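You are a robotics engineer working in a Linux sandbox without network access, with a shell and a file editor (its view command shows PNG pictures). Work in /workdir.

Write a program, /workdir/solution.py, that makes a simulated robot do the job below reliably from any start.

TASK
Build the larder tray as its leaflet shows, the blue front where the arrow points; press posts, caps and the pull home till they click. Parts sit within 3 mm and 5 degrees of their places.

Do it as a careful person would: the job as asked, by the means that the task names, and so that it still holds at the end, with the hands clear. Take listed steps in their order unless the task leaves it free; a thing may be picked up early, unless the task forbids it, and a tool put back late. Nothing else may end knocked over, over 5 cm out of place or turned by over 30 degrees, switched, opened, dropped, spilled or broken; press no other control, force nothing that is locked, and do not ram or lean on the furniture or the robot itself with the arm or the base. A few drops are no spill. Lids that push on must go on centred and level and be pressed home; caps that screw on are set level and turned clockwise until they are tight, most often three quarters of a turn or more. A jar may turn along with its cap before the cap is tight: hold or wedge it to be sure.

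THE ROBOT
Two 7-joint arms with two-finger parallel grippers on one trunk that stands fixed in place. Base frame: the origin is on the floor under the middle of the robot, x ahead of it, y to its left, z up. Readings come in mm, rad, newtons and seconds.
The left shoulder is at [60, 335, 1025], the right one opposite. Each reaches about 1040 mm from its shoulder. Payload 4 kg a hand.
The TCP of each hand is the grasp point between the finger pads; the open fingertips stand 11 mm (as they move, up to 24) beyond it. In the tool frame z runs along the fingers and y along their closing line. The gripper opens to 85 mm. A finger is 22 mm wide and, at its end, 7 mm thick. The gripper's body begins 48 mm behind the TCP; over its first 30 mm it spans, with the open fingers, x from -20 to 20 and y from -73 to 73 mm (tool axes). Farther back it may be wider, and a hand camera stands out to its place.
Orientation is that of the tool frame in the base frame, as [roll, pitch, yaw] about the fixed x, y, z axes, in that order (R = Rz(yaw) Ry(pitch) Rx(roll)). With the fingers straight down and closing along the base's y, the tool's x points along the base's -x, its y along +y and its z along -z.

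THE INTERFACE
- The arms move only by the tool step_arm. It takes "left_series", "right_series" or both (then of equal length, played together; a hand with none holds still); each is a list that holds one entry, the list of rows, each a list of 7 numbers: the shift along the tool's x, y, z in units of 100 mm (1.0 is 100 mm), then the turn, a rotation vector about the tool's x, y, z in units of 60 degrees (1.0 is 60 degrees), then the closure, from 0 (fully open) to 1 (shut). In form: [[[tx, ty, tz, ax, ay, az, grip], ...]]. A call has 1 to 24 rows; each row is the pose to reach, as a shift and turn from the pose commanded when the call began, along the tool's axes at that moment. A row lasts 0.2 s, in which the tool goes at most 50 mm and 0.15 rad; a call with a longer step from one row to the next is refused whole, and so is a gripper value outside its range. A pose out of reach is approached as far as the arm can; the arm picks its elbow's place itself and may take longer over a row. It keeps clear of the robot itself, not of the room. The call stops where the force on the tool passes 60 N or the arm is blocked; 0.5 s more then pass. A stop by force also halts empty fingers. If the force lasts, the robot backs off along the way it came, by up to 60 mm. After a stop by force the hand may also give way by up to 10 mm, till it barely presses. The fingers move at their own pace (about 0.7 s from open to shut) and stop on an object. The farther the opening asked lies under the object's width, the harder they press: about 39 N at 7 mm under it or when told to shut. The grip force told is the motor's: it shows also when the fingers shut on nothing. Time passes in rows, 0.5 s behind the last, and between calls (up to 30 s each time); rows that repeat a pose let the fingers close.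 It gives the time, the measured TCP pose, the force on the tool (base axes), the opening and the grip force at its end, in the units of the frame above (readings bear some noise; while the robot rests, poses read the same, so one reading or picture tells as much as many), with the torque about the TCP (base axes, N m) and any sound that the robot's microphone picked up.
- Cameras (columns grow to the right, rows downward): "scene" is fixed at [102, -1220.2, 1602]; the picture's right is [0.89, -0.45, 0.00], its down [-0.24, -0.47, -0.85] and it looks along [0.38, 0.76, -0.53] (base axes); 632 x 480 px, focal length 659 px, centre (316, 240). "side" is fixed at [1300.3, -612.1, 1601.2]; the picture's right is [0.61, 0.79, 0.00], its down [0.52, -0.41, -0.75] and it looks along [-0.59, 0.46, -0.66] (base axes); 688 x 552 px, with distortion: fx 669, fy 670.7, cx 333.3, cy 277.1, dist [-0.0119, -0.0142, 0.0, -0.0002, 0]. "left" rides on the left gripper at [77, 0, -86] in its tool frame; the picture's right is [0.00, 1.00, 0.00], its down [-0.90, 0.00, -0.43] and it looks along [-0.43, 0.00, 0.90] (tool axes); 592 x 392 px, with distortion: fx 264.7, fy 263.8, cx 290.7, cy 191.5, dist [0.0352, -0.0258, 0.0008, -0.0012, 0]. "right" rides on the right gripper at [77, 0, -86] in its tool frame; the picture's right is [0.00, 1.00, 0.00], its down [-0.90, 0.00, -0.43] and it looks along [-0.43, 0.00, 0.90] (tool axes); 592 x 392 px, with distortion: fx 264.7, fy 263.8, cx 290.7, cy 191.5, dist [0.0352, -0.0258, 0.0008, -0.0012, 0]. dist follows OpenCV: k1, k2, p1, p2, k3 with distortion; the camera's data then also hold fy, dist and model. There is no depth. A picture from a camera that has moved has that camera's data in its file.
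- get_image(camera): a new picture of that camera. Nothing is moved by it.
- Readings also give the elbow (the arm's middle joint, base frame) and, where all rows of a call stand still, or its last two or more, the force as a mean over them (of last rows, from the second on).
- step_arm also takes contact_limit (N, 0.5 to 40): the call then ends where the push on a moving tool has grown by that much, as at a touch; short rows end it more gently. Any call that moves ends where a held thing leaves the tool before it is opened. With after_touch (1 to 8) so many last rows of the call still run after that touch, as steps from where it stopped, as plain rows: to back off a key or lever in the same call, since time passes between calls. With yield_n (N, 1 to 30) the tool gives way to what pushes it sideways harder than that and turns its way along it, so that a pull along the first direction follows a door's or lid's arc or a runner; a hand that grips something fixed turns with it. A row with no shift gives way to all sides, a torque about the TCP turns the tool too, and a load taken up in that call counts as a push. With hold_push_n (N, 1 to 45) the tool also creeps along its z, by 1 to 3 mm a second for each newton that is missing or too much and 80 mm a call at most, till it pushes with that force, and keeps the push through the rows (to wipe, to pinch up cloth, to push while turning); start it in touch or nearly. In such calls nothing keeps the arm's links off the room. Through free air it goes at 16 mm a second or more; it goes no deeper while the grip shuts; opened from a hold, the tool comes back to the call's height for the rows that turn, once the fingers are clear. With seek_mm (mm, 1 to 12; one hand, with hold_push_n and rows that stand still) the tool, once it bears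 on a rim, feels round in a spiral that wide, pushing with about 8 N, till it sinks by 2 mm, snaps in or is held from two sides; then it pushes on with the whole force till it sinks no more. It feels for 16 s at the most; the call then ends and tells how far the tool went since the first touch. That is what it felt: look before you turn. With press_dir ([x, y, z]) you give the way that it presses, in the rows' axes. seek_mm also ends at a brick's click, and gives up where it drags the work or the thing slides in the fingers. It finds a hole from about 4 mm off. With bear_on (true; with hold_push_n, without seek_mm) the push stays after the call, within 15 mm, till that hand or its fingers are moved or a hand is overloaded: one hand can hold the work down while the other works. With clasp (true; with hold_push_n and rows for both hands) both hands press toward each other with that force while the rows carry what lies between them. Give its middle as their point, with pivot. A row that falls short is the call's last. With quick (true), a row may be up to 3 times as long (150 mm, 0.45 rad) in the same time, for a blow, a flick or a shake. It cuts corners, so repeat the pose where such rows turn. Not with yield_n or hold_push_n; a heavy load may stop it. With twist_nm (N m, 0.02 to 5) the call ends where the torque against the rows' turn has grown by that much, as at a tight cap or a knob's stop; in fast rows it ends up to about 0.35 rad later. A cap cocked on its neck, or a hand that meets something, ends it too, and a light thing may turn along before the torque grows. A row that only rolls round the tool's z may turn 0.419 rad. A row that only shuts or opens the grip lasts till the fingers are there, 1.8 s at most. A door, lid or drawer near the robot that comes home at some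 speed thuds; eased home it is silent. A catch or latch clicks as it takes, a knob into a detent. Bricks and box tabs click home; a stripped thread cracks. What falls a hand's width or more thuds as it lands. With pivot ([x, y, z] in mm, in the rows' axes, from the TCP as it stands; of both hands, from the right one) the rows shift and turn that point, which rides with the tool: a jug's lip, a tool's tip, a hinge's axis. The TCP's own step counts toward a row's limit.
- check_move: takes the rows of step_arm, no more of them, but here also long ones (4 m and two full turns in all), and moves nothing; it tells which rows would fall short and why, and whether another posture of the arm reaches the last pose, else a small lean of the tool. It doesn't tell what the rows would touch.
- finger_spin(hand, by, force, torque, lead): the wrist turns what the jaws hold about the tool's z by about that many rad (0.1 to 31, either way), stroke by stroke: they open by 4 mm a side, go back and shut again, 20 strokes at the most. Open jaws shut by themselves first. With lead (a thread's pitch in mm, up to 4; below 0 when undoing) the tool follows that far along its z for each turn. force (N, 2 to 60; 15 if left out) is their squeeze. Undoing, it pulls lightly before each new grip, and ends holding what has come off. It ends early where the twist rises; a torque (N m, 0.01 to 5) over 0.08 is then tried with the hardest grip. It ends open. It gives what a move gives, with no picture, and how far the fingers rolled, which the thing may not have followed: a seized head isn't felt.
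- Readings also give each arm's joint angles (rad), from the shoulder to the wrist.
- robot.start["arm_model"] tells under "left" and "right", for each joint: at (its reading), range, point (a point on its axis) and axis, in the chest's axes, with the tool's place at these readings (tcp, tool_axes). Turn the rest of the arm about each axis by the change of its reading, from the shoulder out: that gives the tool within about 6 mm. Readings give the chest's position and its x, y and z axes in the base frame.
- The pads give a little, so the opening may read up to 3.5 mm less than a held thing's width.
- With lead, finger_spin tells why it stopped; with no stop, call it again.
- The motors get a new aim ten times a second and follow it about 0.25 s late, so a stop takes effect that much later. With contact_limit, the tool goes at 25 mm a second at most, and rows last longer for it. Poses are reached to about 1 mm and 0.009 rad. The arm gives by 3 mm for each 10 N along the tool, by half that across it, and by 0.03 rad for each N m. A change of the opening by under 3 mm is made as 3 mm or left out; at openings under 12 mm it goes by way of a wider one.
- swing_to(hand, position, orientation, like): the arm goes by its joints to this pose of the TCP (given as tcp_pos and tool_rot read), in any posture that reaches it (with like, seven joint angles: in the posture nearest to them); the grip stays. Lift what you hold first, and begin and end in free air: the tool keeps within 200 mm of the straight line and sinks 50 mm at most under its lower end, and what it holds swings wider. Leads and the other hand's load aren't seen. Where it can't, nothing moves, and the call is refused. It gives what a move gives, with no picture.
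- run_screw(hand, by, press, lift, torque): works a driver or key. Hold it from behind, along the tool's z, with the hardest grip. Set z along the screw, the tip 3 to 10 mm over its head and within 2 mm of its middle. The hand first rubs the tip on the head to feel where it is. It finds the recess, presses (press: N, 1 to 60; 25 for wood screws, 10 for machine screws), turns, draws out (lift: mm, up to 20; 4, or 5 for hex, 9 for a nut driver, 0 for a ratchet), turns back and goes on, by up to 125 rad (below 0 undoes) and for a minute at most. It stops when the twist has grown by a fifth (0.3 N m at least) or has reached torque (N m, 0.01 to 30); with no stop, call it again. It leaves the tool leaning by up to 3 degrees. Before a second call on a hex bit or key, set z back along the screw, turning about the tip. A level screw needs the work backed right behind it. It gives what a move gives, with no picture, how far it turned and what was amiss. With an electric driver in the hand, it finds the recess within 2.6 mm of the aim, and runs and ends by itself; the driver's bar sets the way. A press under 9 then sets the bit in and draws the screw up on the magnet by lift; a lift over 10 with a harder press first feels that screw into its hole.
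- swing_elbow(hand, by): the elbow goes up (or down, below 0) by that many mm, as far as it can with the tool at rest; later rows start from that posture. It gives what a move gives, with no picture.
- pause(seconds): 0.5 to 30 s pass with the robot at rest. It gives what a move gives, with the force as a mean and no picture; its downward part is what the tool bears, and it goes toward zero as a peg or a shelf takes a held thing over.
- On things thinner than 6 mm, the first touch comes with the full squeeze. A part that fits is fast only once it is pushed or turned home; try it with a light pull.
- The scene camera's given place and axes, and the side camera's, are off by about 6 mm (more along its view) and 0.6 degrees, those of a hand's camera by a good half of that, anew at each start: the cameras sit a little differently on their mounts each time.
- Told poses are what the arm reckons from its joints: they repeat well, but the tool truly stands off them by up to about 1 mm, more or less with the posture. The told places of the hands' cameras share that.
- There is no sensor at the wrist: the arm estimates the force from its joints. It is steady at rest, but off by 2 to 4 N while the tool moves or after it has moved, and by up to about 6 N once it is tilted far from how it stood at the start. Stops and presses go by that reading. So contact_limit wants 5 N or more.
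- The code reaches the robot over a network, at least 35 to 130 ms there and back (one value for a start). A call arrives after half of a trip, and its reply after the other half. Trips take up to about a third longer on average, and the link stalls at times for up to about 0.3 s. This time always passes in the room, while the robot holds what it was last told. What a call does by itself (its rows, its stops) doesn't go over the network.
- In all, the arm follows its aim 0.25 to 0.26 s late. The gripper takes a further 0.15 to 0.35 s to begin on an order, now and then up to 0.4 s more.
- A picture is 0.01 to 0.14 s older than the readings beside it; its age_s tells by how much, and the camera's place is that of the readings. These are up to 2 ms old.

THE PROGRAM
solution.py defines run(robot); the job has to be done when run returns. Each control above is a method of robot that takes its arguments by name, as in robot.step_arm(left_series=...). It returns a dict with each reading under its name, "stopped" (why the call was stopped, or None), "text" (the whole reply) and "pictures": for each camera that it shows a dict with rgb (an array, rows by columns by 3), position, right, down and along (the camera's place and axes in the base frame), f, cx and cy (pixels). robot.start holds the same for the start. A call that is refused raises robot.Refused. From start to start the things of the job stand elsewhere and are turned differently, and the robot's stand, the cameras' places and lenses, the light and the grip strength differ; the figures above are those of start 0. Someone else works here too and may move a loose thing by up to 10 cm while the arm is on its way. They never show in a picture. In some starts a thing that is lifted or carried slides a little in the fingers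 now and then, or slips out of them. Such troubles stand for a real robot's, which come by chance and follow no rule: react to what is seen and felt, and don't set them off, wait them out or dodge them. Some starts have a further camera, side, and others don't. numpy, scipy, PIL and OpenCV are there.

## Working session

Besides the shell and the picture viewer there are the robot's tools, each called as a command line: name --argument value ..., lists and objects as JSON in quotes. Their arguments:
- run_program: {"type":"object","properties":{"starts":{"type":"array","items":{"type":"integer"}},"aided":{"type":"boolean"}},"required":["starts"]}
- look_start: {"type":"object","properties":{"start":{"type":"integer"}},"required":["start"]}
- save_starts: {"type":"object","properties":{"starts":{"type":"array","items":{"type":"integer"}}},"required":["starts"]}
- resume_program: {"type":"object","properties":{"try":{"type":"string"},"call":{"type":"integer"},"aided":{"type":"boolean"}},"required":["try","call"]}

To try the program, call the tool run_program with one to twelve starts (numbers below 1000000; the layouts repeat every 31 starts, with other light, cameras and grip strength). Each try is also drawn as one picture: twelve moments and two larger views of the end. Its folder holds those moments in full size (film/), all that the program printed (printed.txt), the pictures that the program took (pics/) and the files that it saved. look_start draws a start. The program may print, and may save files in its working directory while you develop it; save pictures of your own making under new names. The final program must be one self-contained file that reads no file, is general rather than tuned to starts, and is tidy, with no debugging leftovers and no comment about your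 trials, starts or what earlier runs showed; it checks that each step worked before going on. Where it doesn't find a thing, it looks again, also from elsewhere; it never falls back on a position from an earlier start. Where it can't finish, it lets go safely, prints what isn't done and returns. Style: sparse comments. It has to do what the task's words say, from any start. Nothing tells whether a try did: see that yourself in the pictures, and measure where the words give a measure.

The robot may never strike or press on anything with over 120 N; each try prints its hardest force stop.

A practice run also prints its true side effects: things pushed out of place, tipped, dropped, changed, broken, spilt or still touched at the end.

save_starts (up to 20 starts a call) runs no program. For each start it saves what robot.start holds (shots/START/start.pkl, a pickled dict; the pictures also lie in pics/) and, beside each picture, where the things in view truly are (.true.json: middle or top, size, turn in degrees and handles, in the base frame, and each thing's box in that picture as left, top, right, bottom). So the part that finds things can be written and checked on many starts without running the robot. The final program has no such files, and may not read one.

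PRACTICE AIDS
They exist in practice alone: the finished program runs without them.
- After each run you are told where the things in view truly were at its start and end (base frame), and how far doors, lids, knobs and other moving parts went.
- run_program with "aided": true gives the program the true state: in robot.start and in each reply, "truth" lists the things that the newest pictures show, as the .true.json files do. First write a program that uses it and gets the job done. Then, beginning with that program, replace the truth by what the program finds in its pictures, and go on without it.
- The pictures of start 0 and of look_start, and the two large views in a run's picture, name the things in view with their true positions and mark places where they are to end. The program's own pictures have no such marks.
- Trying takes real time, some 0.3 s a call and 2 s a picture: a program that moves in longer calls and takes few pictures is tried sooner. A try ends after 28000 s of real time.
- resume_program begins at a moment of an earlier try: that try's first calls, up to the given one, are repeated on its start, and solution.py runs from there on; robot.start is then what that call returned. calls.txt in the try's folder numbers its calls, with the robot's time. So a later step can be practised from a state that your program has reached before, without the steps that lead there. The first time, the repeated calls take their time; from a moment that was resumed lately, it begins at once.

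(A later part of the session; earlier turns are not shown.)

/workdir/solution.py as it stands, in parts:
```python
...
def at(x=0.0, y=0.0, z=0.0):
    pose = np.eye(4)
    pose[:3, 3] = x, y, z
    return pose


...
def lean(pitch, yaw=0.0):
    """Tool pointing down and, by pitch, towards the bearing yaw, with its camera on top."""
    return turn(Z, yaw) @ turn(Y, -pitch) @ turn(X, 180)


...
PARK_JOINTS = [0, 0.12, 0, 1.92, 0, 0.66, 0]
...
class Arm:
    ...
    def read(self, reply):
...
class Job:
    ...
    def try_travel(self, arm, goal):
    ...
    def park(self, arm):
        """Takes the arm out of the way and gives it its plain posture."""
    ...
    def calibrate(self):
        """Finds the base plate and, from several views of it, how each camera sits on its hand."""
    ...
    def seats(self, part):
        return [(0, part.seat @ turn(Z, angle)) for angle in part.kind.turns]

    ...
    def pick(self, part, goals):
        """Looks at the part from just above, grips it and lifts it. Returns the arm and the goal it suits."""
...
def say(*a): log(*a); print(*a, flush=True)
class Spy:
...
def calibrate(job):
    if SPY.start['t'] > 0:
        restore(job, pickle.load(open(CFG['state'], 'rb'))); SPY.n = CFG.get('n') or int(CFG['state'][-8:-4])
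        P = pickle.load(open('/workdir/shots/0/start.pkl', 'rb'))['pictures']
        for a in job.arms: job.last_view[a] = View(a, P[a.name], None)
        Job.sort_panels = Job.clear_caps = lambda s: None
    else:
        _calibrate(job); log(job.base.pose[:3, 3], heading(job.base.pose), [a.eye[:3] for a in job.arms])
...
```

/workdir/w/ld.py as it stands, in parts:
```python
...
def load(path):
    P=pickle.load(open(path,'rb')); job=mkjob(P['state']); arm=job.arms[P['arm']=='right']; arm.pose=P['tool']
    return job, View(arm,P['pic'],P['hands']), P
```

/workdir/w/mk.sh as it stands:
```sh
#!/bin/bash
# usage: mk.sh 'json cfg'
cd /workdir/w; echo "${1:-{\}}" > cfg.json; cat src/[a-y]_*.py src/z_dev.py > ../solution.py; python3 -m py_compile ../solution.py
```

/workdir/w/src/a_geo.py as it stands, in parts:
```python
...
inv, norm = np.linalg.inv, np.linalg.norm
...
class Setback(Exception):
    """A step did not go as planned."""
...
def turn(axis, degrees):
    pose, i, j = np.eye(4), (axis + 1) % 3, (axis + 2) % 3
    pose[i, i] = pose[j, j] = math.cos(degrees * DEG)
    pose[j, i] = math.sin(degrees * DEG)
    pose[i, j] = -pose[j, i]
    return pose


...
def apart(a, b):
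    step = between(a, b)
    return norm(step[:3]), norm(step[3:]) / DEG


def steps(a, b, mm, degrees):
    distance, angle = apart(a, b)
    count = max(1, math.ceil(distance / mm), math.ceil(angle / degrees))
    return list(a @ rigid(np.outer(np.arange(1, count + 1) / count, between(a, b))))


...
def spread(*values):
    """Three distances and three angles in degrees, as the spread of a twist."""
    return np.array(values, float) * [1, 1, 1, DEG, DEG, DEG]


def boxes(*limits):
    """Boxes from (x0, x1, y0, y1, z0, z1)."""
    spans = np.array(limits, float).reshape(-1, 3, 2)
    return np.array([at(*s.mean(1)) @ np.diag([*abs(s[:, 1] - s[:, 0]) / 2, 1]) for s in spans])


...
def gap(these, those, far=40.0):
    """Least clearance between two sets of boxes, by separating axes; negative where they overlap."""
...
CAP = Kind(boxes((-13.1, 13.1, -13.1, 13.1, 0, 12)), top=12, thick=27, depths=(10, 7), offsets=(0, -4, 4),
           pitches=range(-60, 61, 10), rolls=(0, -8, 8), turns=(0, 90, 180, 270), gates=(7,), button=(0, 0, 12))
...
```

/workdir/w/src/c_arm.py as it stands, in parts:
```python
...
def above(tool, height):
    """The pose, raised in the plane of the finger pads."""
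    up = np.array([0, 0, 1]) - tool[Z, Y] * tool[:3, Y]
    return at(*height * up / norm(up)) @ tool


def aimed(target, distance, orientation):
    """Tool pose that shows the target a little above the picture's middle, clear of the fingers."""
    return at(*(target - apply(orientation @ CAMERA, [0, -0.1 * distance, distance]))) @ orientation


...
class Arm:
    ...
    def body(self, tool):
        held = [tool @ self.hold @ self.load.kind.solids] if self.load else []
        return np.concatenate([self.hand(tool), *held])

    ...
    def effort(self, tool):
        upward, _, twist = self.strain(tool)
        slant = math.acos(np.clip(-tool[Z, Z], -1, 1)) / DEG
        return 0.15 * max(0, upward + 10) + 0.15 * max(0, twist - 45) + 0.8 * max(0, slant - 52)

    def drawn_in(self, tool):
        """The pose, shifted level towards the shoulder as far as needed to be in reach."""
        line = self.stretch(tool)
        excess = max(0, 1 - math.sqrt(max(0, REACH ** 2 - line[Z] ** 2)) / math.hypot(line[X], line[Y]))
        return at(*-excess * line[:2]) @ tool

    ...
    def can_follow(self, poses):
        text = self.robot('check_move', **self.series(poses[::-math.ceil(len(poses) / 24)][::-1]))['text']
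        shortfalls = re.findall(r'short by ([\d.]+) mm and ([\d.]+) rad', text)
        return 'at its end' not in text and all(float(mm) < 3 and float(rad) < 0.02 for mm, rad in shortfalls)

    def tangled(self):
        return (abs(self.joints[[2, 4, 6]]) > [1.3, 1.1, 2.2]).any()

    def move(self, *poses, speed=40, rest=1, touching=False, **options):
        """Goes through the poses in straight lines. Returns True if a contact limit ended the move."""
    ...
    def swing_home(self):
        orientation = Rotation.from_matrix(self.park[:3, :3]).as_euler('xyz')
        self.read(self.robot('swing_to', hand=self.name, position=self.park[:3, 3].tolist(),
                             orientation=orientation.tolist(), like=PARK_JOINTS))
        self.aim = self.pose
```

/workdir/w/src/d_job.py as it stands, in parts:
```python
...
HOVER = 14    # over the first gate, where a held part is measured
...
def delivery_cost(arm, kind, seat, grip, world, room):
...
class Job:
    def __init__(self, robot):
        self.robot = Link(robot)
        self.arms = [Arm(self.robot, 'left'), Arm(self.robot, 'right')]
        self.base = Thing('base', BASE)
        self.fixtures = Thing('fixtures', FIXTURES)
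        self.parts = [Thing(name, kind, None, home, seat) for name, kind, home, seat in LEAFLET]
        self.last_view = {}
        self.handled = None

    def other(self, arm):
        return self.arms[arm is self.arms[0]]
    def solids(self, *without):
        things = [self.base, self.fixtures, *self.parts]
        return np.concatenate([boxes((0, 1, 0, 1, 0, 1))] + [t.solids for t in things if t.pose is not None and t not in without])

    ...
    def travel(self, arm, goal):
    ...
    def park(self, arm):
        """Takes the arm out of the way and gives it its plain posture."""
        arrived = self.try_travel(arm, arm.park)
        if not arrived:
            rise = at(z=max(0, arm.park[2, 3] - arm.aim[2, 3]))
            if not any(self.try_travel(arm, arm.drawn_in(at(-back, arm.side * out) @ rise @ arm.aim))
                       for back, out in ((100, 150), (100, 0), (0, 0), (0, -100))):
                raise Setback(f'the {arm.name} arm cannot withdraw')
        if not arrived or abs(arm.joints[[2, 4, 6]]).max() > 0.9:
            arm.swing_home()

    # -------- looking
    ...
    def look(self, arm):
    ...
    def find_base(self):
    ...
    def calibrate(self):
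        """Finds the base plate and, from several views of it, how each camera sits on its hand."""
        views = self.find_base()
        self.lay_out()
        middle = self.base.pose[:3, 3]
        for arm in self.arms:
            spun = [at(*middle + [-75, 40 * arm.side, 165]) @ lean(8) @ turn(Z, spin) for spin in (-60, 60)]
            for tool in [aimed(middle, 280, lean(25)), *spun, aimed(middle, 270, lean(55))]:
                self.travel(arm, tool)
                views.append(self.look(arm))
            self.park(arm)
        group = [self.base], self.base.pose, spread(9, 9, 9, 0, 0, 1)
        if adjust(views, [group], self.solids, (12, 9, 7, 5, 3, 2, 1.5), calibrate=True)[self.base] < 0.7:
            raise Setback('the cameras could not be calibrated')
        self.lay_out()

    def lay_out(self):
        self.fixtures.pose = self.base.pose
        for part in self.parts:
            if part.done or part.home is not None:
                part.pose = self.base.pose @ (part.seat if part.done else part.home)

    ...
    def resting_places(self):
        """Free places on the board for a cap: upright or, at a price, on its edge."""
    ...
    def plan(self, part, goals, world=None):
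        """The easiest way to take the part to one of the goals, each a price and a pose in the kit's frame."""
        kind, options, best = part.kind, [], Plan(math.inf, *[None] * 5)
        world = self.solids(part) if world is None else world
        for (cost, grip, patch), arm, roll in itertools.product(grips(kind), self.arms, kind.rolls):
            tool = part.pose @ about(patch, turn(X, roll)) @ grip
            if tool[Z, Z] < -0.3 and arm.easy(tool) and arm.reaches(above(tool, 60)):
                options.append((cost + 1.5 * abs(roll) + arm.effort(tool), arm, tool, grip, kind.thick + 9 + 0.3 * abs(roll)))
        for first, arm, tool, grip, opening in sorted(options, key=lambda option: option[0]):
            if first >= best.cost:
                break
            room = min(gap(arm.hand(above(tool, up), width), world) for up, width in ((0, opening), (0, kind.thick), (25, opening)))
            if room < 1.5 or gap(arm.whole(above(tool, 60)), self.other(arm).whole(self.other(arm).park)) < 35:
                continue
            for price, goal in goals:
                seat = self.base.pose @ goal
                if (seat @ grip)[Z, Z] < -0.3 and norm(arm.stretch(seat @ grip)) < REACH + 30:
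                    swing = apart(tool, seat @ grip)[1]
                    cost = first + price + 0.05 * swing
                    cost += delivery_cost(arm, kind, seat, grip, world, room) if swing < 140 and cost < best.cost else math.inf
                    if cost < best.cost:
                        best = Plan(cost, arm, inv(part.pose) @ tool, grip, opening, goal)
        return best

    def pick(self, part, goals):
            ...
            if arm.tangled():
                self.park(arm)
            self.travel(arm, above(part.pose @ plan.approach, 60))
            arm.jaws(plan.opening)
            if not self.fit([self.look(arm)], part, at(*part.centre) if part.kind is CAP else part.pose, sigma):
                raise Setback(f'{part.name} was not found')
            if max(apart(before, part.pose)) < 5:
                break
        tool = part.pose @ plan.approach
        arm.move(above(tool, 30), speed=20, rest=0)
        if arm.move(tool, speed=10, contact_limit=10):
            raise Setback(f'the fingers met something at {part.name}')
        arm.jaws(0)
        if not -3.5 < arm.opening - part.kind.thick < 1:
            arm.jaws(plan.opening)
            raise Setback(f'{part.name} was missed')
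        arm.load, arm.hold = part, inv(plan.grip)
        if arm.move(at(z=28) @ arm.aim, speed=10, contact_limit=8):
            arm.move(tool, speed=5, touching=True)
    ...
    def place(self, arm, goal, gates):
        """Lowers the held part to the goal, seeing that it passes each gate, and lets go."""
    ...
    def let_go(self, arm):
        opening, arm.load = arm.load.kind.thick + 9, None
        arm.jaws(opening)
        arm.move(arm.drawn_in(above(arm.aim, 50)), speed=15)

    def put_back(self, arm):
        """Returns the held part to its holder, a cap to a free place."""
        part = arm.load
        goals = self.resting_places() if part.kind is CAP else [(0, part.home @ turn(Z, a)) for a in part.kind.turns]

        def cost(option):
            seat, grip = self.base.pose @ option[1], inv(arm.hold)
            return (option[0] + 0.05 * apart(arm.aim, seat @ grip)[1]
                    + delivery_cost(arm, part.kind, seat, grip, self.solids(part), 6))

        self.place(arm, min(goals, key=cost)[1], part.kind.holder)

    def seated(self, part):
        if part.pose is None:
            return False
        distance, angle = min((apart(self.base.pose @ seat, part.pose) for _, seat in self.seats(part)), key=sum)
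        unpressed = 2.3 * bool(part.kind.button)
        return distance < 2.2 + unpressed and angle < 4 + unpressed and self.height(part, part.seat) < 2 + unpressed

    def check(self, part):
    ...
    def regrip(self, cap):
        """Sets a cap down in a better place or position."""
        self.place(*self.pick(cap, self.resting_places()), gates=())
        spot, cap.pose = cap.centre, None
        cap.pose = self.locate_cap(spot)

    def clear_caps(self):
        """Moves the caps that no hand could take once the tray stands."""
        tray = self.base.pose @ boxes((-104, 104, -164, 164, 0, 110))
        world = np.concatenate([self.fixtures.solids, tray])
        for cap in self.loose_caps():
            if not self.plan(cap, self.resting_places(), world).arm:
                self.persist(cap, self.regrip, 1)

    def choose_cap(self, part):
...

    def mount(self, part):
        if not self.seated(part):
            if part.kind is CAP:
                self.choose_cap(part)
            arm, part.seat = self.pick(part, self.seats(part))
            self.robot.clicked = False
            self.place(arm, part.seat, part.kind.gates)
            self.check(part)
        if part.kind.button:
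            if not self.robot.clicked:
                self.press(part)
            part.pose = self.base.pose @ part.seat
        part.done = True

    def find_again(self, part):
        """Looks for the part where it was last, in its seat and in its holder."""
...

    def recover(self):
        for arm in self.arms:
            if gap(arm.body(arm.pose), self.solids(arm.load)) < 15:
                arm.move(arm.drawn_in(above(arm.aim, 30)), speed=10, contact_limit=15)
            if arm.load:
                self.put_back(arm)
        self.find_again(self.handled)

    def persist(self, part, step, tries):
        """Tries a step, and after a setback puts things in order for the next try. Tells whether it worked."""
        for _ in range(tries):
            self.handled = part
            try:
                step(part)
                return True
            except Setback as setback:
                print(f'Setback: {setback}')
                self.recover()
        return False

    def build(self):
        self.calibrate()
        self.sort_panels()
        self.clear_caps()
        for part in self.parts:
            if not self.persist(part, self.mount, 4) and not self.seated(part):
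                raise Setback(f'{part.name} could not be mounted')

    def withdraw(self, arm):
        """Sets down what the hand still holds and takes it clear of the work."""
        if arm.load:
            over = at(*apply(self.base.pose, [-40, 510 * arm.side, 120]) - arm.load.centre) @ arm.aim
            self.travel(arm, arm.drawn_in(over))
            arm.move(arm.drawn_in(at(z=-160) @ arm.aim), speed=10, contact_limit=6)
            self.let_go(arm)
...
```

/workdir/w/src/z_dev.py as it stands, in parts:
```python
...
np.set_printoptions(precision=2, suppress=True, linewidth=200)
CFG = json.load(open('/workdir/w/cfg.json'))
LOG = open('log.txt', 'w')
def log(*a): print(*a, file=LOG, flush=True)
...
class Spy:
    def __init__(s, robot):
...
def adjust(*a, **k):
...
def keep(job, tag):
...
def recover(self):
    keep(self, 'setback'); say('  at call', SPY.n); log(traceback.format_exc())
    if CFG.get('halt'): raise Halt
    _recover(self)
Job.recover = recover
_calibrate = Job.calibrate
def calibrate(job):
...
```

```bash
cd /workdir; cat > w/t20.py <<'E'
import re,glob,numpy as np
np.set_printoptions(precision=2,suppress=True)
for f in sorted(glob.glob('runs/02[1-4]*/moves.txt')):
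    print(f); last={}
    for l in open(f):
        m=re.match(r'(\d+) (\S+) (\S+) (\w) (\d+) p (\[.*?\]) .* q \[(.*?)\]',l)
        if not m: continue
        q=np.array(m[7].split(),float); h=m[4]
        if (abs(q[4])>1.2 or abs(q[6])>2.0 or m[3]=='swing_to' or q[5]<0.05) and (h not in last or abs(last[h]-q).max()>0.4):
            print('  ',m[1],m[3],h,m[6],q)
        last[h]=q
E
python3 w/t20.py | cut -c1-130
```

```text
runs/021_start5/moves.txt
   1 step_arm l [375.5, 24.6, 1008.2] [ 0.75  0.34 -0.02  1.56  0.01  1.24  2.37]
   2 swing_to l [499.9, 420.3, 1044.8] [-0.2   0.07  0.1   1.89 -0.19  0.77  0.41]
   3 step_arm r [430.5, -332.5, 1075.8] [ 2.11 -0.68  1.36  1.63  0.67  1.65  2.4 ]
   4 swing_to r [499.8, -419.5, 1044.6] [-0.19  0.07  0.1   1.89 -0.19  0.77  0.4 ]
   32 step_arm r [584.7, -80.6, 874.4] [ 1.48  1.04  1.17  2.15  0.48 -0.38 -1.49]
   51 step_arm r [448.8, -520.0, 784.9] [-1.61  1.11 -0.93  2.19  0.5   0.03  1.02]
   60 step_arm r [456.9, -209.1, 784.7] [ 1.52  1.1   1.04  2.4   0.43 -0.26 -1.83]
   66 step_arm r [516.2, -156.6, 806.3] [ 0.07  0.65 -0.26  2.29  0.08 -0.37 -1.2 ]
   75 step_arm r [523.2, -306.4, 806.0] [-0.7   0.76 -0.67  2.27 -0.   -0.21 -0.61]
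   120 swing_to r [500.0, -419.4, 1044.9] [-0.28  0.07  0.01  1.89 -0.17  0.77  0.38]
   184 step_arm l [547.6, 148.7, 855.7] [ 0.28  1.04  0.5   2.4  -2.3   1.72  3.02]
   208 swing_to l [499.6, 420.2, 1044.3] [-0.19  0.07  0.1   1.89 -0.19  0.77  0.41]
   221 step_arm l [516.7, -229.2, 856.9] [ 1.28  1.15 -0.01  1.31  1.59  1.16 -2.41]
   262 step_arm r [609.1, -51.4, 825.4] [ 1.66  1.57  1.26  1.87 -0.61  0.04 -1.06]
   290 step_arm l [649.5, -15.1, 908.4] [-0.33  1.06 -0.99  1.75  0.38 -0.09  0.66]
runs/022_start5/moves.txt
   356 swing_to l [480.2, 489.8, 1045.1] [-0.63  0.1  -0.13  1.86 -0.26  0.81  0.65]
   369 step_arm l [693.5, -81.3, 918.0] [ 1.49  1.34  1.25  1.57 -0.31  0.01 -1.01]
   388 swing_to r [480.5, -489.9, 1044.2] [-0.64  0.1  -0.15  1.86 -0.25  0.81  0.64]
   402 step_arm r [517.1, -79.4, 920.0] [ 0.9   0.77 -0.12  2.35 -1.01 -1.31  0.07]
   496 step_arm l [698.8, -53.8, 903.5] [ 0.9   0.93  0.28  1.79 -0.53 -0.76  0.02]
   524 step_arm r [515.5, -79.2, 902.2] [ 0.63  0.91 -0.5   2.34 -0.99 -1.6   0.19]
   551 step_arm r [696.1, 69.8, 909.9] [ 1.48  1.34  1.23  1.59 -0.52 -0.04 -0.81]
   599 step_arm r [448.7, -520.4, 785.5] [-1.59  1.09 -0.91  2.2  -0.47  0.02  1.99]
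   608 step_arm r [456.8, -209.8, 785.0] [ 1.42  0.99  0.85  2.4  -0.32 -0.26 -1.04]
   611 step_arm r [522.6, -306.5, 806.4] [-0.25  0.63 -0.04  2.29  1.04 -0.46 -1.76]
   614 step_arm r [543.5, -315.9, 817.6] [ 0.24  0.66  0.36  1.79  2.73 -0.69 -2.35]
   617 step_arm r [550.7, -326.1, 817.1] [ 0.19  0.68  0.35  1.74  2.71 -0.74 -1.87]
   620 step_arm r [479.9, -490.0, 1045.5] [ 0.11  0.09  0.68  1.88  2.76 -0.84 -2.38]
   621 swing_to r [480.1, -490.3, 1045.0] [-0.6   0.1  -0.1   1.86 -0.27  0.81  0.65]
   660 step_arm l [487.6, -240.2, 817.7] [ 1.27  1.22 -0.11  1.25  1.58  1.22 -2.4 ]
   672 step_arm r [515.5, 69.4, 908.3] [ 0.87  0.94 -0.47  1.9   1.95  1.48 -2.66]
   698 swing_to l [480.0, 490.9, 1044.5] [-0.63  0.1  -0.13  1.86 -0.27  0.81  0.66]
   702 step_arm r [490.0, -496.2, 826.7] [-1.29  0.84 -0.93  2.34 -0.5  -0.39  1.29]
   729 step_arm r [518.7, -442.3, 815.2] [-0.81  0.68 -0.31  2.11 -1.31  0.38  0.93]
   736 step_arm r [518.8, -438.8, 815.5] [ 0.51  0.71  0.78  2.34  0.51 -0.36  0.37]
   752 step_arm l [596.0, -126.6, 910.6] [ 0.06  1.   -0.49  1.69 -1.86  0.68  2.8 ]
   824 swing_to l [480.2, 489.8, 1044.7] [-0.58  0.1  -0.08  1.86 -0.27  0.82  0.65]
runs/023_start102/moves.txt
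   1 step_arm l [521.0, 152.5, 1034.0] [-0.04  0.56 -0.72  1.28  0.36  1.43  2.49]
   2 swing_to l [480.4, 490.4, 1045.2] [-0.57  0.1  -0.06  1.86 -0.28  0.82  0.67]
   3 step_arm r [455.7, -295.2, 1094.8] [-0.76  0.52 -1.4   1.45  0.51  1.59  2.54]
   4 swing_to r [480.3, -490.4, 1044.9] [-0.69  0.1  -0.2   1.86 -0.25  0.81  0.63]
   18 step_arm l [584.1, 77.6, 879.2] [ 1.42  0.92  1.02  2.15  0.07 -0.33 -1.01]
   32 step_arm r [584.0, 78.8, 878.9] [ 1.38  0.9   0.64  1.72  1.29  0.34 -2.27]
   35 step_arm r [480.3, -490.0, 1044.5] [ 0.67  0.23  1.43  1.89  2.49 -0.96 -2.1 ]
   36 swing_to r [480.6, -489.9, 1045.0] [-0.52  0.1  -0.02  1.86 -0.28  0.82  0.66]
   47 step_arm r [500.0, -100.1, 807.6] [-0.21  0.76 -0.61  2.17  0.18 -0.14 -0.82]
   50 step_arm r [478.2, -78.3, 785.7] [ 1.16  0.82  0.36  2.29 -0.75 -0.55 -0.21]
   160 step_arm l [570.7, 314.4, 857.7] [-1.18  1.32 -0.97  1.86 -0.63  0.53  2.32]
   195 step_arm l [516.2, -80.6, 856.8] [ 0.97  1.04 -0.33  1.85  1.94  1.41 -2.76]
   224 swing_to l [480.0, 490.1, 1044.6] [-0.63  0.1  -0.13  1.86 -0.26  0.81  0.64]
   238 step_arm r [608.1, 70.1, 826.9] [ 1.45  1.22  0.7   1.74 -1.28 -0.56  0.04]
   271 step_arm l [649.1, 135.4, 909.4] [-0.67  1.05 -1.    1.8  -0.84  0.21  2.06]
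   306 step_arm l [609.9, 224.7, 880.0] [-1.06  1.54 -1.31  2.13 -0.22 -0.29  1.83]
   332 step_arm l [688.0, 439.8, 872.6] [-0.45  0.67 -0.3   1.84 -0.15 -0.02  0.43]
   344 step_arm r [698.2, 41.9, 919.0] [ 0.34  0.97 -0.56  1.8  -0.58 -1.08  0.67]
   375 step_arm r [521.3, 41.3, 918.8] [ 0.71  0.84 -0.44  2.2  -0.82 -1.37  0.35]
   430 step_arm r [756.7, -347.8, 908.4] [-0.18  0.69 -0.21  1.7  -1.3  -0.09  1.4 ]
   460 swing_to r [480.2, -489.7, 1044.4] [-0.58  0.1  -0.08  1.86 -0.27  0.81  0.65]
   462 step_arm l [687.0, 334.5, 843.8] [ 0.07  0.68  0.13  1.84 -1.38  0.09  1.35]
   465 step_arm l [687.2, 334.8, 813.1] [-0.21  0.77 -0.29  1.84 -1.19 -0.18  1.3 ]
   474 step_arm r [697.9, 42.6, 903.4] [ 0.64  0.91 -0.07  1.81 -0.55 -0.91  0.28]
   510 step_arm r [520.5, 42.6, 905.3] [ 0.65  0.92 -0.53  2.19 -0.79 -1.47  0.38]
   565 step_arm r [617.0, -400.6, 829.6] [-0.31  1.2   0.51  1.03  2.   -1.78 -0.7 ]
   578 step_arm r [480.6, -489.3, 1045.9] [ 0.72  0.36  1.62  1.89  2.35 -1.09 -1.97]
   582 step_arm r [669.8, -440.2, 908.4] [ 0.41  0.84  1.14  1.62  1.93 -0.98 -2.05]
   587 step_arm r [480.9, -489.2, 1045.2] [ 0.71  0.36  1.61  1.89  2.35 -1.08 -1.97]
   588 swing_to r [479.9, -489.9, 1044.8] [-0.54  0.09 -0.03  1.86 -0.28  0.82  0.67]
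runs/024_start123/moves.txt
   1 step_arm l [452.4, 82.5, 1095.6] [ 0.33  0.39 -0.37  1.24  0.14  1.54  2.47]
   2 swing_to l [480.4, 490.3, 1044.6] [-0.61  0.1  -0.11  1.86 -0.27  0.81  0.66]
   3 step_arm r [501.0, -390.9, 1040.6] [ 0.59  0.51  1.18  1.49 -0.47  1.45 -2.55]
   4 swing_to r [480.4, -490.0, 1045.0] [-0.52  0.09 -0.01  1.86 -0.28  0.81  0.66]
   18 step_arm l [584.7, -33.8, 878.3] [ 1.54  1.01  1.02  1.86  0.4  -0.01 -1.48]
   32 step_arm r [585.6, -33.0, 878.8] [ 1.58  1.13  1.26  2.04  0.86 -0.31 -1.98]
   35 step_arm r [479.3, -490.2, 1043.6] [ 0.71  0.35  1.6   1.9   2.35 -1.07 -1.97]
   36 swing_to r [480.5, -489.9, 1044.6] [-0.52  0.09 -0.01  1.87 -0.28  0.81  0.66]
   50 step_arm r [464.4, -182.1, 785.6] [ 1.51  1.03  0.94  2.31 -0.07 -0.12 -1.33]
   56 step_arm r [510.9, -157.0, 807.2] [-0.08  0.68 -0.47  2.3  -0.24 -0.39 -0.84]
   62 step_arm r [535.4, -392.5, 807.0] [-0.97  0.82 -0.75  2.13 -0.31  0.   -0.09]
   65 step_arm r [535.1, -388.7, 807.4] [ 0.61  0.73  0.71  2.28  0.28 -0.24  0.45]
   100 step_arm l [510.4, 64.2, 798.7] [-0.8   1.82 -1.2   2.23 -0.03 -0.48  1.91]
   114 step_arm r [524.2, -51.5, 809.4] [-0.15  0.84 -0.73  2.04 -0.96 -0.15  0.27]
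   117 step_arm r [503.0, -30.2, 787.9] [ 0.6   0.89 -0.46  2.1  -1.16 -0.98  0.46]
   120 step_arm r [479.3, -489.8, 1044.1] [-1.57  0.61 -1.66  1.84 -2.41 -0.98  2.87]
   121 swing_to r [480.2, -489.8, 1044.8] [-0.64  0.1  -0.15  1.86 -0.26  0.82  0.64]
   214 step_arm l [549.5, 196.2, 858.1] [ 0.12  1.04  0.51  2.37 -2.15  1.72  3.06]
   240 swing_to l [480.3, 489.8, 1044.5] [-0.55  0.1  -0.04  1.86 -0.28  0.82  0.66]
   253 step_arm l [515.4, -180.3, 857.0] [ 1.03  1.14 -0.4   1.5   1.89  1.42 -2.51]
   324 step_arm l [649.7, 34.6, 908.3] [-0.48  1.12 -1.1   1.78 -0.56 -0.03  1.72]
   386 step_arm l [689.2, 339.4, 872.0] [-0.76  1.16 -1.26  2.02 -0.84 -0.97  1.48]
   398 step_arm r [653.2, -30.9, 948.6] [ 1.06  0.79  0.4   1.96 -0.92 -0.76  0.16]
   429 step_arm r [529.5, -55.2, 940.6] [ 0.43  0.55 -0.45  2.33 -0.76 -0.95  0.44]
   492 step_arm l [638.3, 195.9, 936.7] [-0.09  0.75  0.15  2.11 -2.06  1.2   2.82]
   511 swing_to l [480.2, 490.1, 1044.2] [-0.59  0.1  -0.09  1.86 -0.27  0.81  0.65]
   524 step_arm l [662.2, 6.4, 937.5] [ 0.39  0.82 -0.39  2.   -0.54 -1.06  0.44]
   552 step_arm r [528.0, -55.1, 926.1] [ 0.7   0.54 -0.09  2.35 -0.64 -0.85  0.22]
   657 step_arm l [481.6, 81.5, 942.1] [ 0.76  0.81 -0.57  2.17  1.72  1.62 -2.85]
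   697 step_arm r [598.7, -284.2, 911.1] [-0.79  1.05 -0.54  1.58 -0.89  1.1   2.37]
   745 step_arm l [687.8, 234.0, 902.7] [-0.67  1.2  -0.7   1.31 -0.74  1.01  2.13]
```

```bash
cd /workdir; cp -r w/src w/src_v2; cat > w/exp1.py <<'E'
def run(robot):
    global SPY, T0
    T0 = time.time(); SPY = Spy(robot); job = Job(SPY); job.calibrate()
    part = job.parts[14]; arm = job.arms[1]
    arm, goal = job.pick(part, job.seats(part))
    say(arm.name, arm.joints)
    def swing(tag, pose, like=PARK_JOINTS):
        try:
            kw = dict(like=like) if like else {}
            r = SPY.swing_to(hand=arm.name, position=pose[:3, 3].tolist(), orientation=Rotation.from_matrix(pose[:3, :3]).as_euler('xyz').tolist(), **kw)
            arm.read(r); arm.aim = arm.pose; say(tag, 'ok', arm.joints, r['t']); return True
        except SPY.Refused as e:
            say(tag, e); return False
    job.try_travel(arm, arm.park); say(arm.joints)
    for tag, pose in [('park', arm.park), ('park', arm.park), ('park', arm.park), ('fwd', at(100) @ arm.park), ('up', at(z=100) @ arm.park), ('out', at(0, -120) @ arm.park),
                      ('in', at(60, 120) @ arm.park), ('down', at(*arm.park[:3, 3]) @ lean(0)), ('flat', at(*arm.park[:3, 3] + [150, 0, 50]) @ lean(60))]:
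        if swing(tag, pose): break
    say(arm.opening, arm.load)
E
w/mk.sh '{"state":"/workdir/runs/023_start102/s0561.pkl"}'; cat w/exp1.py >> solution.py; python3 -m py_compile solution.py; sed -n 559,563p runs/023_start102/calls.txt | cut -c1-150
```

```text
559 761.6 s step_arm
560 763.0 s step_arm
561 764.8 s step_arm
562 765.6 s check_move
563 769.2 s step_arm
```

resume_program --try "023_start102" --call 561 --aided true

```text
start 102: the program ran to its end; ended at 787 s after 22 calls; force stops 0; side effects: wp cap2 is still touched; picture: runs/025_start102/film.png
truly, at the start (base frame, mm): side pane middle [695.0, 490.0, 785.0], turned 0.0 degrees; gallery rail middle [695.0, 335.0, 770.0], turned 0.0 degrees; side pane middle [695.0, 440.0, 785.0], turned 0.0 degrees; gallery rail middle [695.0, 287.0, 770.0], turned 0.0 degrees; front panel middle [763.0, -348.0, 803.0], turned -90.0 degrees; back panel middle [763.0, -296.0, 803.0], turned -90.0 degrees; long divider middle [695.0, 388.0, 781.0], turned 0.0 degrees; cross divider middle [763.0, -244.0, 781.0], turned -90.0 degrees; cross divider middle [763.0, -192.0, 781.0], turned -90.0 degrees; corner post middle [625.0, -171.0, 811.0], turned -90.0 degrees; post cap middle [715.0, -384.0, 753.0], turned -177.0 degrees; corner post middle [625.0, -227.0, 811.0], turned -90.0 degrees; post cap middle [540.0, -81.0, 758.0], turned -158.0 degrees; corner post middle [625.0, -283.0, 811.0], turned -90.0 degrees; post cap middle [610.0, -385.0, 753.0], turned -94.0 degrees; corner post middle [625.0, -339.0, 811.0], turned -90.0 degrees
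truly, at the end (base frame, mm): side pane middle [624.0, 70.0, 797.0], turned -90.0 degrees; gallery rail middle [805.0, 70.0, 854.0], turned -90.0 degrees; side pane middle [805.0, 70.0, 797.0], turned -90.0 degrees; gallery rail middle [625.0, 70.0, 854.0], turned -90.0 degrees; front panel middle [714.0, 220.0, 815.0], turned -90.0 degrees; back panel middle [715.0, -80.0, 815.0], turned -90.0 degrees; long divider middle [715.0, 70.0, 788.0], turned -90.0 degrees; cross divider middle [715.0, 120.0, 788.0], turned -90.0 degrees; cross divider middle [715.0, 20.0, 788.0], turned -90.0 degrees; corner post middle [805.0, 220.0, 814.0], turned 0.0 degrees; post cap middle [715.0, -385.0, 753.0], turned -179.0 degrees; corner post middle [805.0, -80.0, 814.0], turned 0.0 degrees; post cap middle [805.0, 220.0, 870.0], turned -90.0 degrees; corner post middle [625.0, 220.0, 814.0], turned -90.0 degrees; post cap middle [487.0, -491.0, 1021.0], turned 180.0 degrees; corner post middle [625.0, -80.0, 814.0], turned -90.0 degrees
     [ 0., -1.,  0.],
       [ 0., -1.,  0.],
       [ 0., -1.,  0.],
       [ 0., -1.,  0.],
       [ 0., -1.,  0.],
       [ 0., -1.,  0.],
       [ 0., -1.,  0.],
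       [ 0., -1.,  0.],
       [ 0., -1.,  0.],
       [ 0., -1.,  0.],
       [ 0., -1.,  0.],
       [-1.,  0.,  0.],
       [-1.,  0.,  0.],
       [-1.,  0.,  0.],
       [-1.,  0.,  0.],
       [-1.,  0.,  0.],
       [-1.,  0.,  0.],
       [-1.,  0.,  0.],
       [-1.,  0.,  0.],
       [-1.,  0.,  0.],
       [-1.,  0.,  0.],
       [-1.,  0.,  0.],
       [ 0.,  0., -1.],
       [ 0.,  0., -1.],
       [ 0.,  0., -1.],
       [ 0.,  0., -1.],
       [ 0.,  0., -1.],
       [-1.,  0.,  0.],
       [-1.,  0.,  0.],
       [-1.,  0.,  0.],
       [-1.,  0.,  0.],
       [-1.,  0.,  0.],
       [-1.,  0.,  0.],
       [-1.,  0.,  0.],
       [-1.,  0.,  0.],
       [-1.,  0.,  0.],
       [-1.,  0.,  0.],
       [-1.,  0.,  0.],
       [-1.,  0.,  0.],
       [-1.,  0.,  0.],
       [-1.,  0.,  0.],
       [-1.,  0.,  0.],
       [-1.,  0.,  0.],
       [-1.,  0.,  0.],
       [-1.,  0.,  0.],
       [-1.,  0.,  0.],
       [-1.,  0.,  0.],
       [-1.,  0.,  0.],
       [-1.,  0.,  0.],
       [ 0.,  0., -1.],
       [ 0.,  0., -1.],
       [ 0.,  0., -1.],
       [ 0.,  0., -1.],
       [ 0.,  0., -1.],
       [ 0., -1.,  0.],
       [ 0., -1.,  0.],
       [ 0., -1.,  0.],
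       [ 0., -1.,  0.],
       [ 0., -1.,  0.],
       [ 0., -1.,  0.],
       [ 0., -1.,  0.],
       [ 0., -1.,  0.],
       [ 0., -1.,  0.],
       [ 0., -1.,  0.],
       [ 0., -1.,  0.],
       [ 0., -1.,  0.],
       [ 0., -1.,  0.],
       [ 0., -1.,  0.],
       [ 0., -1.,  0.],
       [ 0., -1.,  0.],
       [ 0., -1.,  0.],
       [ 0., -1.,  0.],
       [ 0., -1.,  0.],
       [ 0., -1.,  0.],
       [ 0., -1.,  0.],
       [ 0., -1.,  0.],
       [ 0.,  0., -1.],
       [ 0.,  0., -1.],
       [ 0.,  0., -1.],
       [ 0.,  0., -1.],
       [ 0.,  0., -1.]])), top=12, thick=27, depths=(10, 7), offsets=(0, -4, 4), pitches=range(-60, 61, 10), rolls=(0, -8, 8), turns=(0, 90, 180, 270), gates=(7,), holder=(), play=0, button=(0, 0, 12), bright=False), pose=array([[   1.  ,   -0.01,   -0.09,  487.33],
       [   0.  ,    1.  ,   -0.01, -490.77],
       [   0.09,    0.01,    1.  , 1017.38],
       [   0.  ,    0.  ,    0.  ,    1.  ]]), home=None, seat=array([[   1.,    0.,    0.,   90.],
       [   0.,    1.,    0., -150.],
       [   0.,    0.,    1.,   96.],
       [   0.,    0.,    0.,    1.]]), done=False)
```

```bash
cd /workdir; grep -v "^ \+\[ *-\?[0-9]" runs/025_start102/log.txt | cut -c1-200 | head -30; cut -c1-200 runs/025_start102/moves.txt
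```

```text
  plan cap 2: right cost 15 pitch 20 dir [-0.01  0.8  -0.6 ] tcp [-4.98  0.   28.29] roll 0 strain [-46.  86.  91.] goal [  90. -150.   96.] (0.2s)
  fit[567] t=776 cap 2 q=0.90/0.54 moved[-0.56  0.35  0.39  0.9   0.21  1.51]  true[-1.3   0.15 -1.36] yaw -90.0 tilt 34
right [-0.31  1.24  0.51  1.02  2.   -1.76 -0.66]
[ 0.7   0.36  1.6   1.89  2.34 -1.09 -1.96]
park it found no way there; nothing moved
park it found no way there; nothing moved
park it found no way there; nothing moved
fwd it found no way there; nothing moved
up it found no way there; nothing moved
out it found no way there; nothing moved
in it found no way there; nothing moved
down it found no way there; nothing moved
flat it found no way there; nothing moved
27.2 Thing(name='cap 2', kind=Kind(solids=array([[[13.1,  0. ,  0. ,  0. ],
563 768.6 step_arm l 15 p [479.3, 489.4, 1043.5] f [0.3, -1.8, -0.4] w 0.0 35.9 q [ 0.2   0.1   0.79  1.9  -0.41  0.84  0.79] e [ 105  328 1443] 
565 774.4 step_arm r 22 p [617.0, -400.5, 829.8] f [-0.5, -1.2, 1.2] w 85.2 0.0 q [-0.31  1.2   0.51  1.02  2.   -1.79 -0.7 ] e [ 432 -457 1175] 
566 776.0 step_arm r 1 p [617.0, -400.7, 829.9] f [-1.0, -0.1, 1.2] w 36.7 0.0 q [-0.31  1.2   0.51  1.02  2.   -1.78 -0.7 ] e [ 432 -456 1176] 
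568 777.3 step_arm r 2 p [613.7, -401.3, 800.3] f [-0.4, -0.3, 1.3] w 36.4 0.0 q [-0.31  1.24  0.51  1.01  2.   -1.76 -0.67] e [ 438 -458 1158] 
569 779.3 step_arm r 5 p [612.6, -401.9, 770.3] f [-0.3, -1.7, 0.8] w 36.4 0.1 q [-0.31  1.29  0.5   1.01  2.   -1.73 -0.64] e [ 443 -461 1138] 
570 780.6 step_arm r 1 p [612.6, -402.0, 770.4] f [-0.4, -2.3, 1.0] w 27.2 46.2 q [-0.32  1.29  0.5   1.01  2.   -1.73 -0.64] e [ 443 -461 1138] 
571 781.8 step_arm r 3 p [612.6, -402.0, 770.4] f [-0.4, -2.3, 0.9] w 27.2 46.8 q [-0.32  1.29  0.5   1.01  2.   -1.73 -0.64] e [ 443 -461 1138] 
572 783.7 step_arm r 4 p [612.3, -401.7, 798.7] f [-2.0, -0.5, -1.0] w 26.9 46.3 q [-0.31  1.24  0.51  1.02  2.   -1.76 -0.66] e [ 438 -458 1157] 
574 787.0 step_arm r 13 p [479.8, -491.0, 1045.1] f [0.6, -0.1, -1.0] w 27.2 46.5 q [ 0.7   0.36  1.6   1.89  2.34 -1.09 -1.96] e [ 186 -240 1416] 
```

```bash
cd /workdir; python3 - <<'E'
import re
p='w/src/d_job.py'; s=open(p).read()
def rep(a,b):
    global s
    assert s.count(a)==1,(s.count(a),a); s=s.replace(a,b)
rep("""        self.handled = None
""","""        self.handled = None
        self.tried = []    # tool poses at which the present step has gripped already
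""")
rep("""        if not arrived or abs(arm.joints[[2, 4, 6]]).max() > 0.9:
            arm.swing_home()
""","""        if not arm.load and (not arrived or abs(arm.joints[[2, 4, 6]]).max() > 0.9):
            arm.swing_home()
""")
rep("""        views = self.find_base()
        self.lay_out()
        middle = self.base.pose[:3, 3]
        for arm in self.arms:
            spun = [at(*middle + [-75, 40 * arm.side, 165]) @ lean(8) @ turn(Z, spin) for spin in (-60, 60)]
            for tool in [aimed(middle, 280, lean(25)), *spun, aimed(middle, 270, lean(55))]:
                self.travel(arm, tool)
                views.append(self.look(arm))
            self.park(arm)
        group = [self.base], self.base.pose, spread(9, 9, 9, 0, 0, 1)
        if adjust(views, [group], self.solids, (12, 9, 7, 5, 3, 2, 1.5), calibrate=True)[self.base] < 0.7:
            raise Setback('the cameras could not be calibrated')
        self.lay_out()
""","""        views = self.find_base()
        for rise in (0, 40):
            self.lay_out()
            middle = self.base.pose[:3, 3]
            for arm in self.arms:
                spun = [at(*middle + [-75, 40 * arm.side, 165]) @ lean(8) @ turn(Z, spin) for spin in (-60, 60)]
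                for tool in [aimed(middle, 280, lean(25)), *spun, aimed(middle, 270, lean(55))]:
                    if self.try_travel(arm, at(z=rise) @ tool):
                        views.append(self.look(arm))
                self.park(arm)
            group = [self.base], self.base.pose, spread(9, 9, 9, 0, 0, 1)
            share = adjust(views, [group], self.solids, (12, 9, 7, 5, 3, 2, 1.5), calibrate=True)[self.base]
            if share > 0.7 - rise / 400 and len(views) > 8:
                return self.lay_out()
        raise Setback('the cameras could not be calibrated')
""")
rep("""                options.append((cost + 1.5 * abs(roll) + arm.effort(tool), arm, tool, grip, kind.thick + 9 + 0.3 * abs(roll)))
""","""                again = sum(max(apart(tool, earlier)) < 18 for earlier in self.tried)
                options.append((cost + 1.5 * abs(roll) + arm.effort(tool) + 10 * again, arm, tool, grip,
                                kind.thick + 9 + 0.3 * abs(roll)))
""")
rep("""        tool = part.pose @ plan.approach
        arm.move(above(tool, 30), speed=20, rest=0)
""","""        tool, over = part.pose @ plan.approach, at(z=max(part.kind.gates) + HOVER) @ self.base.pose @ plan.goal @ plan.grip
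        self.tried.append(tool)
        lifted = at(z=max(0, over[Z, 3] - arm.aim[Z, 3])) @ arm.aim
        if not arm.can_follow([arm.drawn_in(pose) for pose in steps(lifted, over, 48, 8.2)]):
            self.park(arm)
            raise Setback(f'the wrist could not carry {part.name} from there')
        arm.move(above(tool, 30), speed=20, rest=0)
""")
a=s.index("    def put_back(self, arm):"); b=s.index("    def seated(self, part):")
s=s[:a]+'''    def put_back(self, arm):
        """Returns the held part to its holder."""
        part, grip = arm.load, inv(arm.hold)

        def cost(goal):
            seat = self.base.pose @ goal
            return 0.05 * apart(arm.aim, seat @ grip)[1] + delivery_cost(arm, part.kind, seat, grip, self.solids(part), 6)

        self.place(arm, min((part.home @ turn(Z, angle) for angle in part.kind.turns), key=cost), part.kind.holder)

    def set_down(self, arm):
        """Lowers the held part to the table beside the board and lets go."""
        spots = [self.base.pose @ at(x, 510 * arm.side, 120) for x in (-40, -120, 40)]
        spot = max(spots, key=lambda spot: gap(spot @ boxes((-30, 30, -30, 30, -140, 0)), self.solids(arm.load), 8))
        self.travel(arm, arm.drawn_in(at(*spot[:3, 3] - arm.load.centre) @ arm.aim))
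        arm.move(arm.drawn_in(at(z=-160) @ arm.aim), speed=10, contact_limit=6)
        self.let_go(arm)

'''+s[b:]
a=s.index("    def recover(self):"); b=s.index("    def build(self):")
s=s[:a]+'''    def recover(self):
        """Frees the hands and finds out where the part is now."""
        for arm in self.arms:
            if gap(arm.body(arm.pose), self.solids(arm.load)) < 15:
                arm.move(arm.drawn_in(above(arm.aim, 30)), speed=10, contact_limit=15)
            if arm.load and arm.load.kind is CAP:
                self.set_down(arm)
            elif arm.load:
                self.put_back(arm)
        if self.handled:
            self.find_again(self.handled)

    def persist(self, step, tries=6):
        """Tries a step till it works, and puts things in order after each setback."""
        self.handled, self.tried = None, []
        for attempt in range(tries):
            try:
                if attempt:
                    self.recover()
                return step()
            except Setback as setback:
                print(f'Setback: {setback}')
        raise Setback('too many setbacks in one step')

'''+s[b:]
a=s.index("    def build(self):"); b=s.index("def run(robot):")
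s=s[:a]+'''    def build(self):
        self.calibrate()
        self.persist(self.sort_panels)
        self.persist(self.clear_caps)
        for part in self.parts:
            self.persist(functools.partial(self.mount, part))

    def withdraw(self, arm):
        if arm.load:
            self.set_down(arm)
        self.park(arm)


'''+s[b:]
rep("""            if not self.plan(cap, self.resting_places(), world).arm:
                self.persist(cap, self.regrip, 1)
""","""            if not self.plan(cap, self.resting_places(), world).arm and self.plan(cap, self.resting_places()).arm:
                self.regrip(cap)
""")
rep("""    def mount(self, part):
        if not self.seated(part):
""","""    def mount(self, part):
        self.handled = part
        if not self.seated(part):
""")
rep("""        except Setback as setback:
            print(f'Stopped: {setback}')
""","""        except Exception as error:
            print(f'Stopped: {error}')
""")
open(p,'w').write(s)
p='w/src/c_arm.py'; s=open(p).read()
rep("""        return (abs(self.joints[[2, 4, 6]]) > [1.3, 1.1, 2.2]).any()
""","""        return self.joints[5] < 0 or (abs(self.joints[[2, 4, 6]]) > [1.3, 1.1, 2.2]).any()
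""")
open(p,'w').write(s)
E
grep -n "def find_again" -A14 w/src/d_job.py
```

```text
552:    def find_again(self, part):
553-        """Looks for the part where it was last, in its seat and in its holder."""
554-        places = [part.pose] + [self.base.pose @ place for place in (part.seat, part.home) if place is not None]
555-        for place in places if part.pose is not None else ():
556-            part.pose = place
557-            views = [self.overlook(part.centre + [0, 40 * side, 0], 200) for side in SIGNS]
558-            if self.fit(views, part, part.pose, spread(1.5, 1.5, 2, 1.5, 1, 1), GOOD_MATCH - 0.1):
559-                return
560-        part.pose = None
561-        if part.kind is not CAP:
562-            raise Setback(f'{part.name} is lost')
563-
564-    def recover(self):
565-        """Frees the hands and finds out where the part is now."""
566-        for arm in self.arms:
```

```bash
cd /workdir; python3 - <<'E'
p='w/src/d_job.py'; s=open(p).read()
def rep(a,b):
    global s
    assert s.count(a)==1,(s.count(a),a); s=s.replace(a,b)
rep("for rise in (0, 40):","for rise, enough in ((0, 0.7), (40, 0.6)):")
rep("share > 0.7 - rise / 400 and","share > enough and")
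rep("""        places = [part.pose] + [self.base.pose @ place for place in (part.seat, part.home) if place is not None]
        for place in places if part.pose is not None else ():
            part.pose = place
""","""        places = [part.pose] + [self.base.pose @ place for place in (part.seat, part.home) if place is not None]
        for place in [place for place in places if place is not None]:
            part.pose = place
""")
open(p,'w').write(s)
p='w/src/z_dev.py'; s=open(p).read()
rep("CFG = json.load(open('/workdir/w/cfg.json'))\n","")
rep("keep(self, 'setback'); say('  at call', SPY.n); log(traceback.format_exc())","keep(self, 'setback')")
rep("_calibrate = Job.calibrate","""def _init(self, *a):
    Exception.__init__(self, *a); say('  setback at call', SPY.n); log(*a, ' < '.join(f.name for f in traceback.extract_stack()[-2:-9:-1]))
Setback.__init__ = _init
_build = Job.build
def build(self):
    try: _build(self)
    except Setback: raise
    except Exception: say(traceback.format_exc()[-900:]); raise
Job.build = build
_calibrate = Job.calibrate""")
open(p,'w').write(s)
E
cat > w/mk.sh <<'E'
#!/bin/bash
# usage: mk.sh 'python dict'
cd /workdir/w; (cat src/[a-y]_*.py; echo "CFG = ${1:-{\}}"; cat src/z_dev.py) > ../solution.py; python3 -m py_compile ../solution.py
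E
w/mk.sh '{"state":"/workdir/runs/023_start102/s0561.pkl"}'; grep -n "^CFG" solution.py
```

```text
1340:CFG = {"state":"/workdir/runs/023_start102/s0561.pkl"}
```

resume_program --try "023_start102" --call 561 --aided true

```text
start 102: the program ran to its end; ended at 1227 s after 361 calls; force stops 0; side effects: none; picture: runs/026_start102/film.png
truly, at the start (base frame, mm): side pane middle [695.0, 490.0, 785.0], turned 0.0 degrees; gallery rail middle [695.0, 335.0, 770.0], turned 0.0 degrees; side pane middle [695.0, 440.0, 785.0], turned 0.0 degrees; gallery rail middle [695.0, 287.0, 770.0], turned 0.0 degrees; front panel middle [763.0, -348.0, 803.0], turned -90.0 degrees; back panel middle [763.0, -296.0, 803.0], turned -90.0 degrees; long divider middle [695.0, 388.0, 781.0], turned 0.0 degrees; cross divider middle [763.0, -244.0, 781.0], turned -90.0 degrees; cross divider middle [763.0, -192.0, 781.0], turned -90.0 degrees; corner post middle [625.0, -171.0, 811.0], turned -90.0 degrees; post cap middle [715.0, -384.0, 753.0], turned -177.0 degrees; corner post middle [625.0, -227.0, 811.0], turned -90.0 degrees; post cap middle [540.0, -81.0, 758.0], turned -158.0 degrees; corner post middle [625.0, -283.0, 811.0], turned -90.0 degrees; post cap middle [610.0, -385.0, 753.0], turned -94.0 degrees; corner post middle [625.0, -339.0, 811.0], turned -90.0 degrees
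truly, at the end (base frame, mm): side pane middle [624.0, 69.0, 797.0], turned -90.0 degrees; gallery rail middle [804.0, 70.0, 854.0], turned -90.0 degrees; side pane middle [804.0, 70.0, 797.0], turned -90.0 degrees; gallery rail middle [624.0, 69.0, 854.0], turned -90.0 degrees; front panel middle [714.0, 219.0, 815.0], turned -90.0 degrees; back panel middle [715.0, -81.0, 815.0], turned -90.0 degrees; long divider middle [714.0, 70.0, 788.0], turned -90.0 degrees; cross divider middle [714.0, 119.0, 788.0], turned -90.0 degrees; cross divider middle [714.0, 19.0, 788.0], turned -90.0 degrees; corner post middle [804.0, 219.0, 814.0], turned 0.0 degrees; post cap middle [624.0, 219.0, 870.0], turned -90.0 degrees; corner post middle [805.0, -81.0, 814.0], turned 0.0 degrees; post cap middle [804.0, 219.0, 870.0], turned -90.0 degrees; corner post middle [624.0, 219.0, 814.0], turned -89.0 degrees; post cap middle [805.0, -81.0, 870.0], turned 1.0 degrees; corner post middle [625.0, -81.0, 814.0], turned -90.0 degrees
  setback at call 571
Setback: the wrist could not carry cap 2 from there
  fit[597] t=824 cap 2 q=0.78/0.94 moved[-1.94  0.59 -5.41  0.06 -1.04  0.32] seat[-3.36  1.13 16.7  -0.12 -1.25  0.08] true[ 0.01 -0.6   0.59] yaw 0.0 tilt 1
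  fit[605] t=830 cap 2 q=0.49/0.92 moved[ 0.09 -0.24 -0.39 -0.04 -0.14 -0.07] seat[-0.31 -0.27  1.64  0.11 -0.09  0.06] true[-0.31 -0.92  0.64] yaw 0.0 tilt 0
  fit[624] t=857 cap 3 q=0.48/0.78 moved[ 0.  0.  0. -0. -0. -0.]  
  setback at call 624
Setback: cap 3 was not found
  fit[633] t=863 cap 3 q=0.36/0.00 moved[ 0.  0.  0. -0. -0. -0.]  
  fit[641] t=871 cap 3 q=0.56/0.95 moved[ 0.  0. -0.  0. -0. -0.] seat[-0.79 -1.09 -0.    0.   -0.    0.34] 
   [670] heard: thud | stopped in row 5 (right hand): the held thing left the tool; the commanded pose is now the measured one
  setback at call 670
Setback: cap 3 slipped out of the fingers
  fit[678] t=915 cap 3 q=0.48/0.78 moved[ 0.  0.  0. -0.  0.  0.]  
  fit[686] t=922 cap 3 q=0.35/0.95 moved[ 0.  0.  0.  0. -0. -0.] seat[-0.03 -0.47  0.    0.   -0.    0.03] 
   [755] heard: thud | stopped in row 10 (right hand): the held thing left the tool; the commanded pose is now the measured one
  setback at call 755
Setback: cap 4 slipped out of the fingers
  fit[763] t=1021 cap 4 q=0.43/0.89 moved[0. 0. 0. 0. 0. 0.]  
  fit[769] t=1026 cap 4 q=0.51/0.94 moved[ 0.  0.  0.  0. -0. -0.] seat[ 0.11 -0.12  0.    0.   -0.   -0.02] 
   [866] stopped in row 3 (right hand): the held thing left the tool; the commanded pose is now the measured one
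  setback at call 866
Setback: pull slipped out of the fingers
  fit[874] t=1166 pull q=0.94/0.87 moved[  1.44  -0.33 -27.41   1.6    1.95   0.2 ]  
  fit[898] t=1196 pull q=0.86/0.47 moved[ 0.06 -0.23  1.23 -0.16  4.45  0.21] seat[-0.36  2.9  16.42 -0.13  3.93  0.33] 
The tray is built.
end 922 658
```

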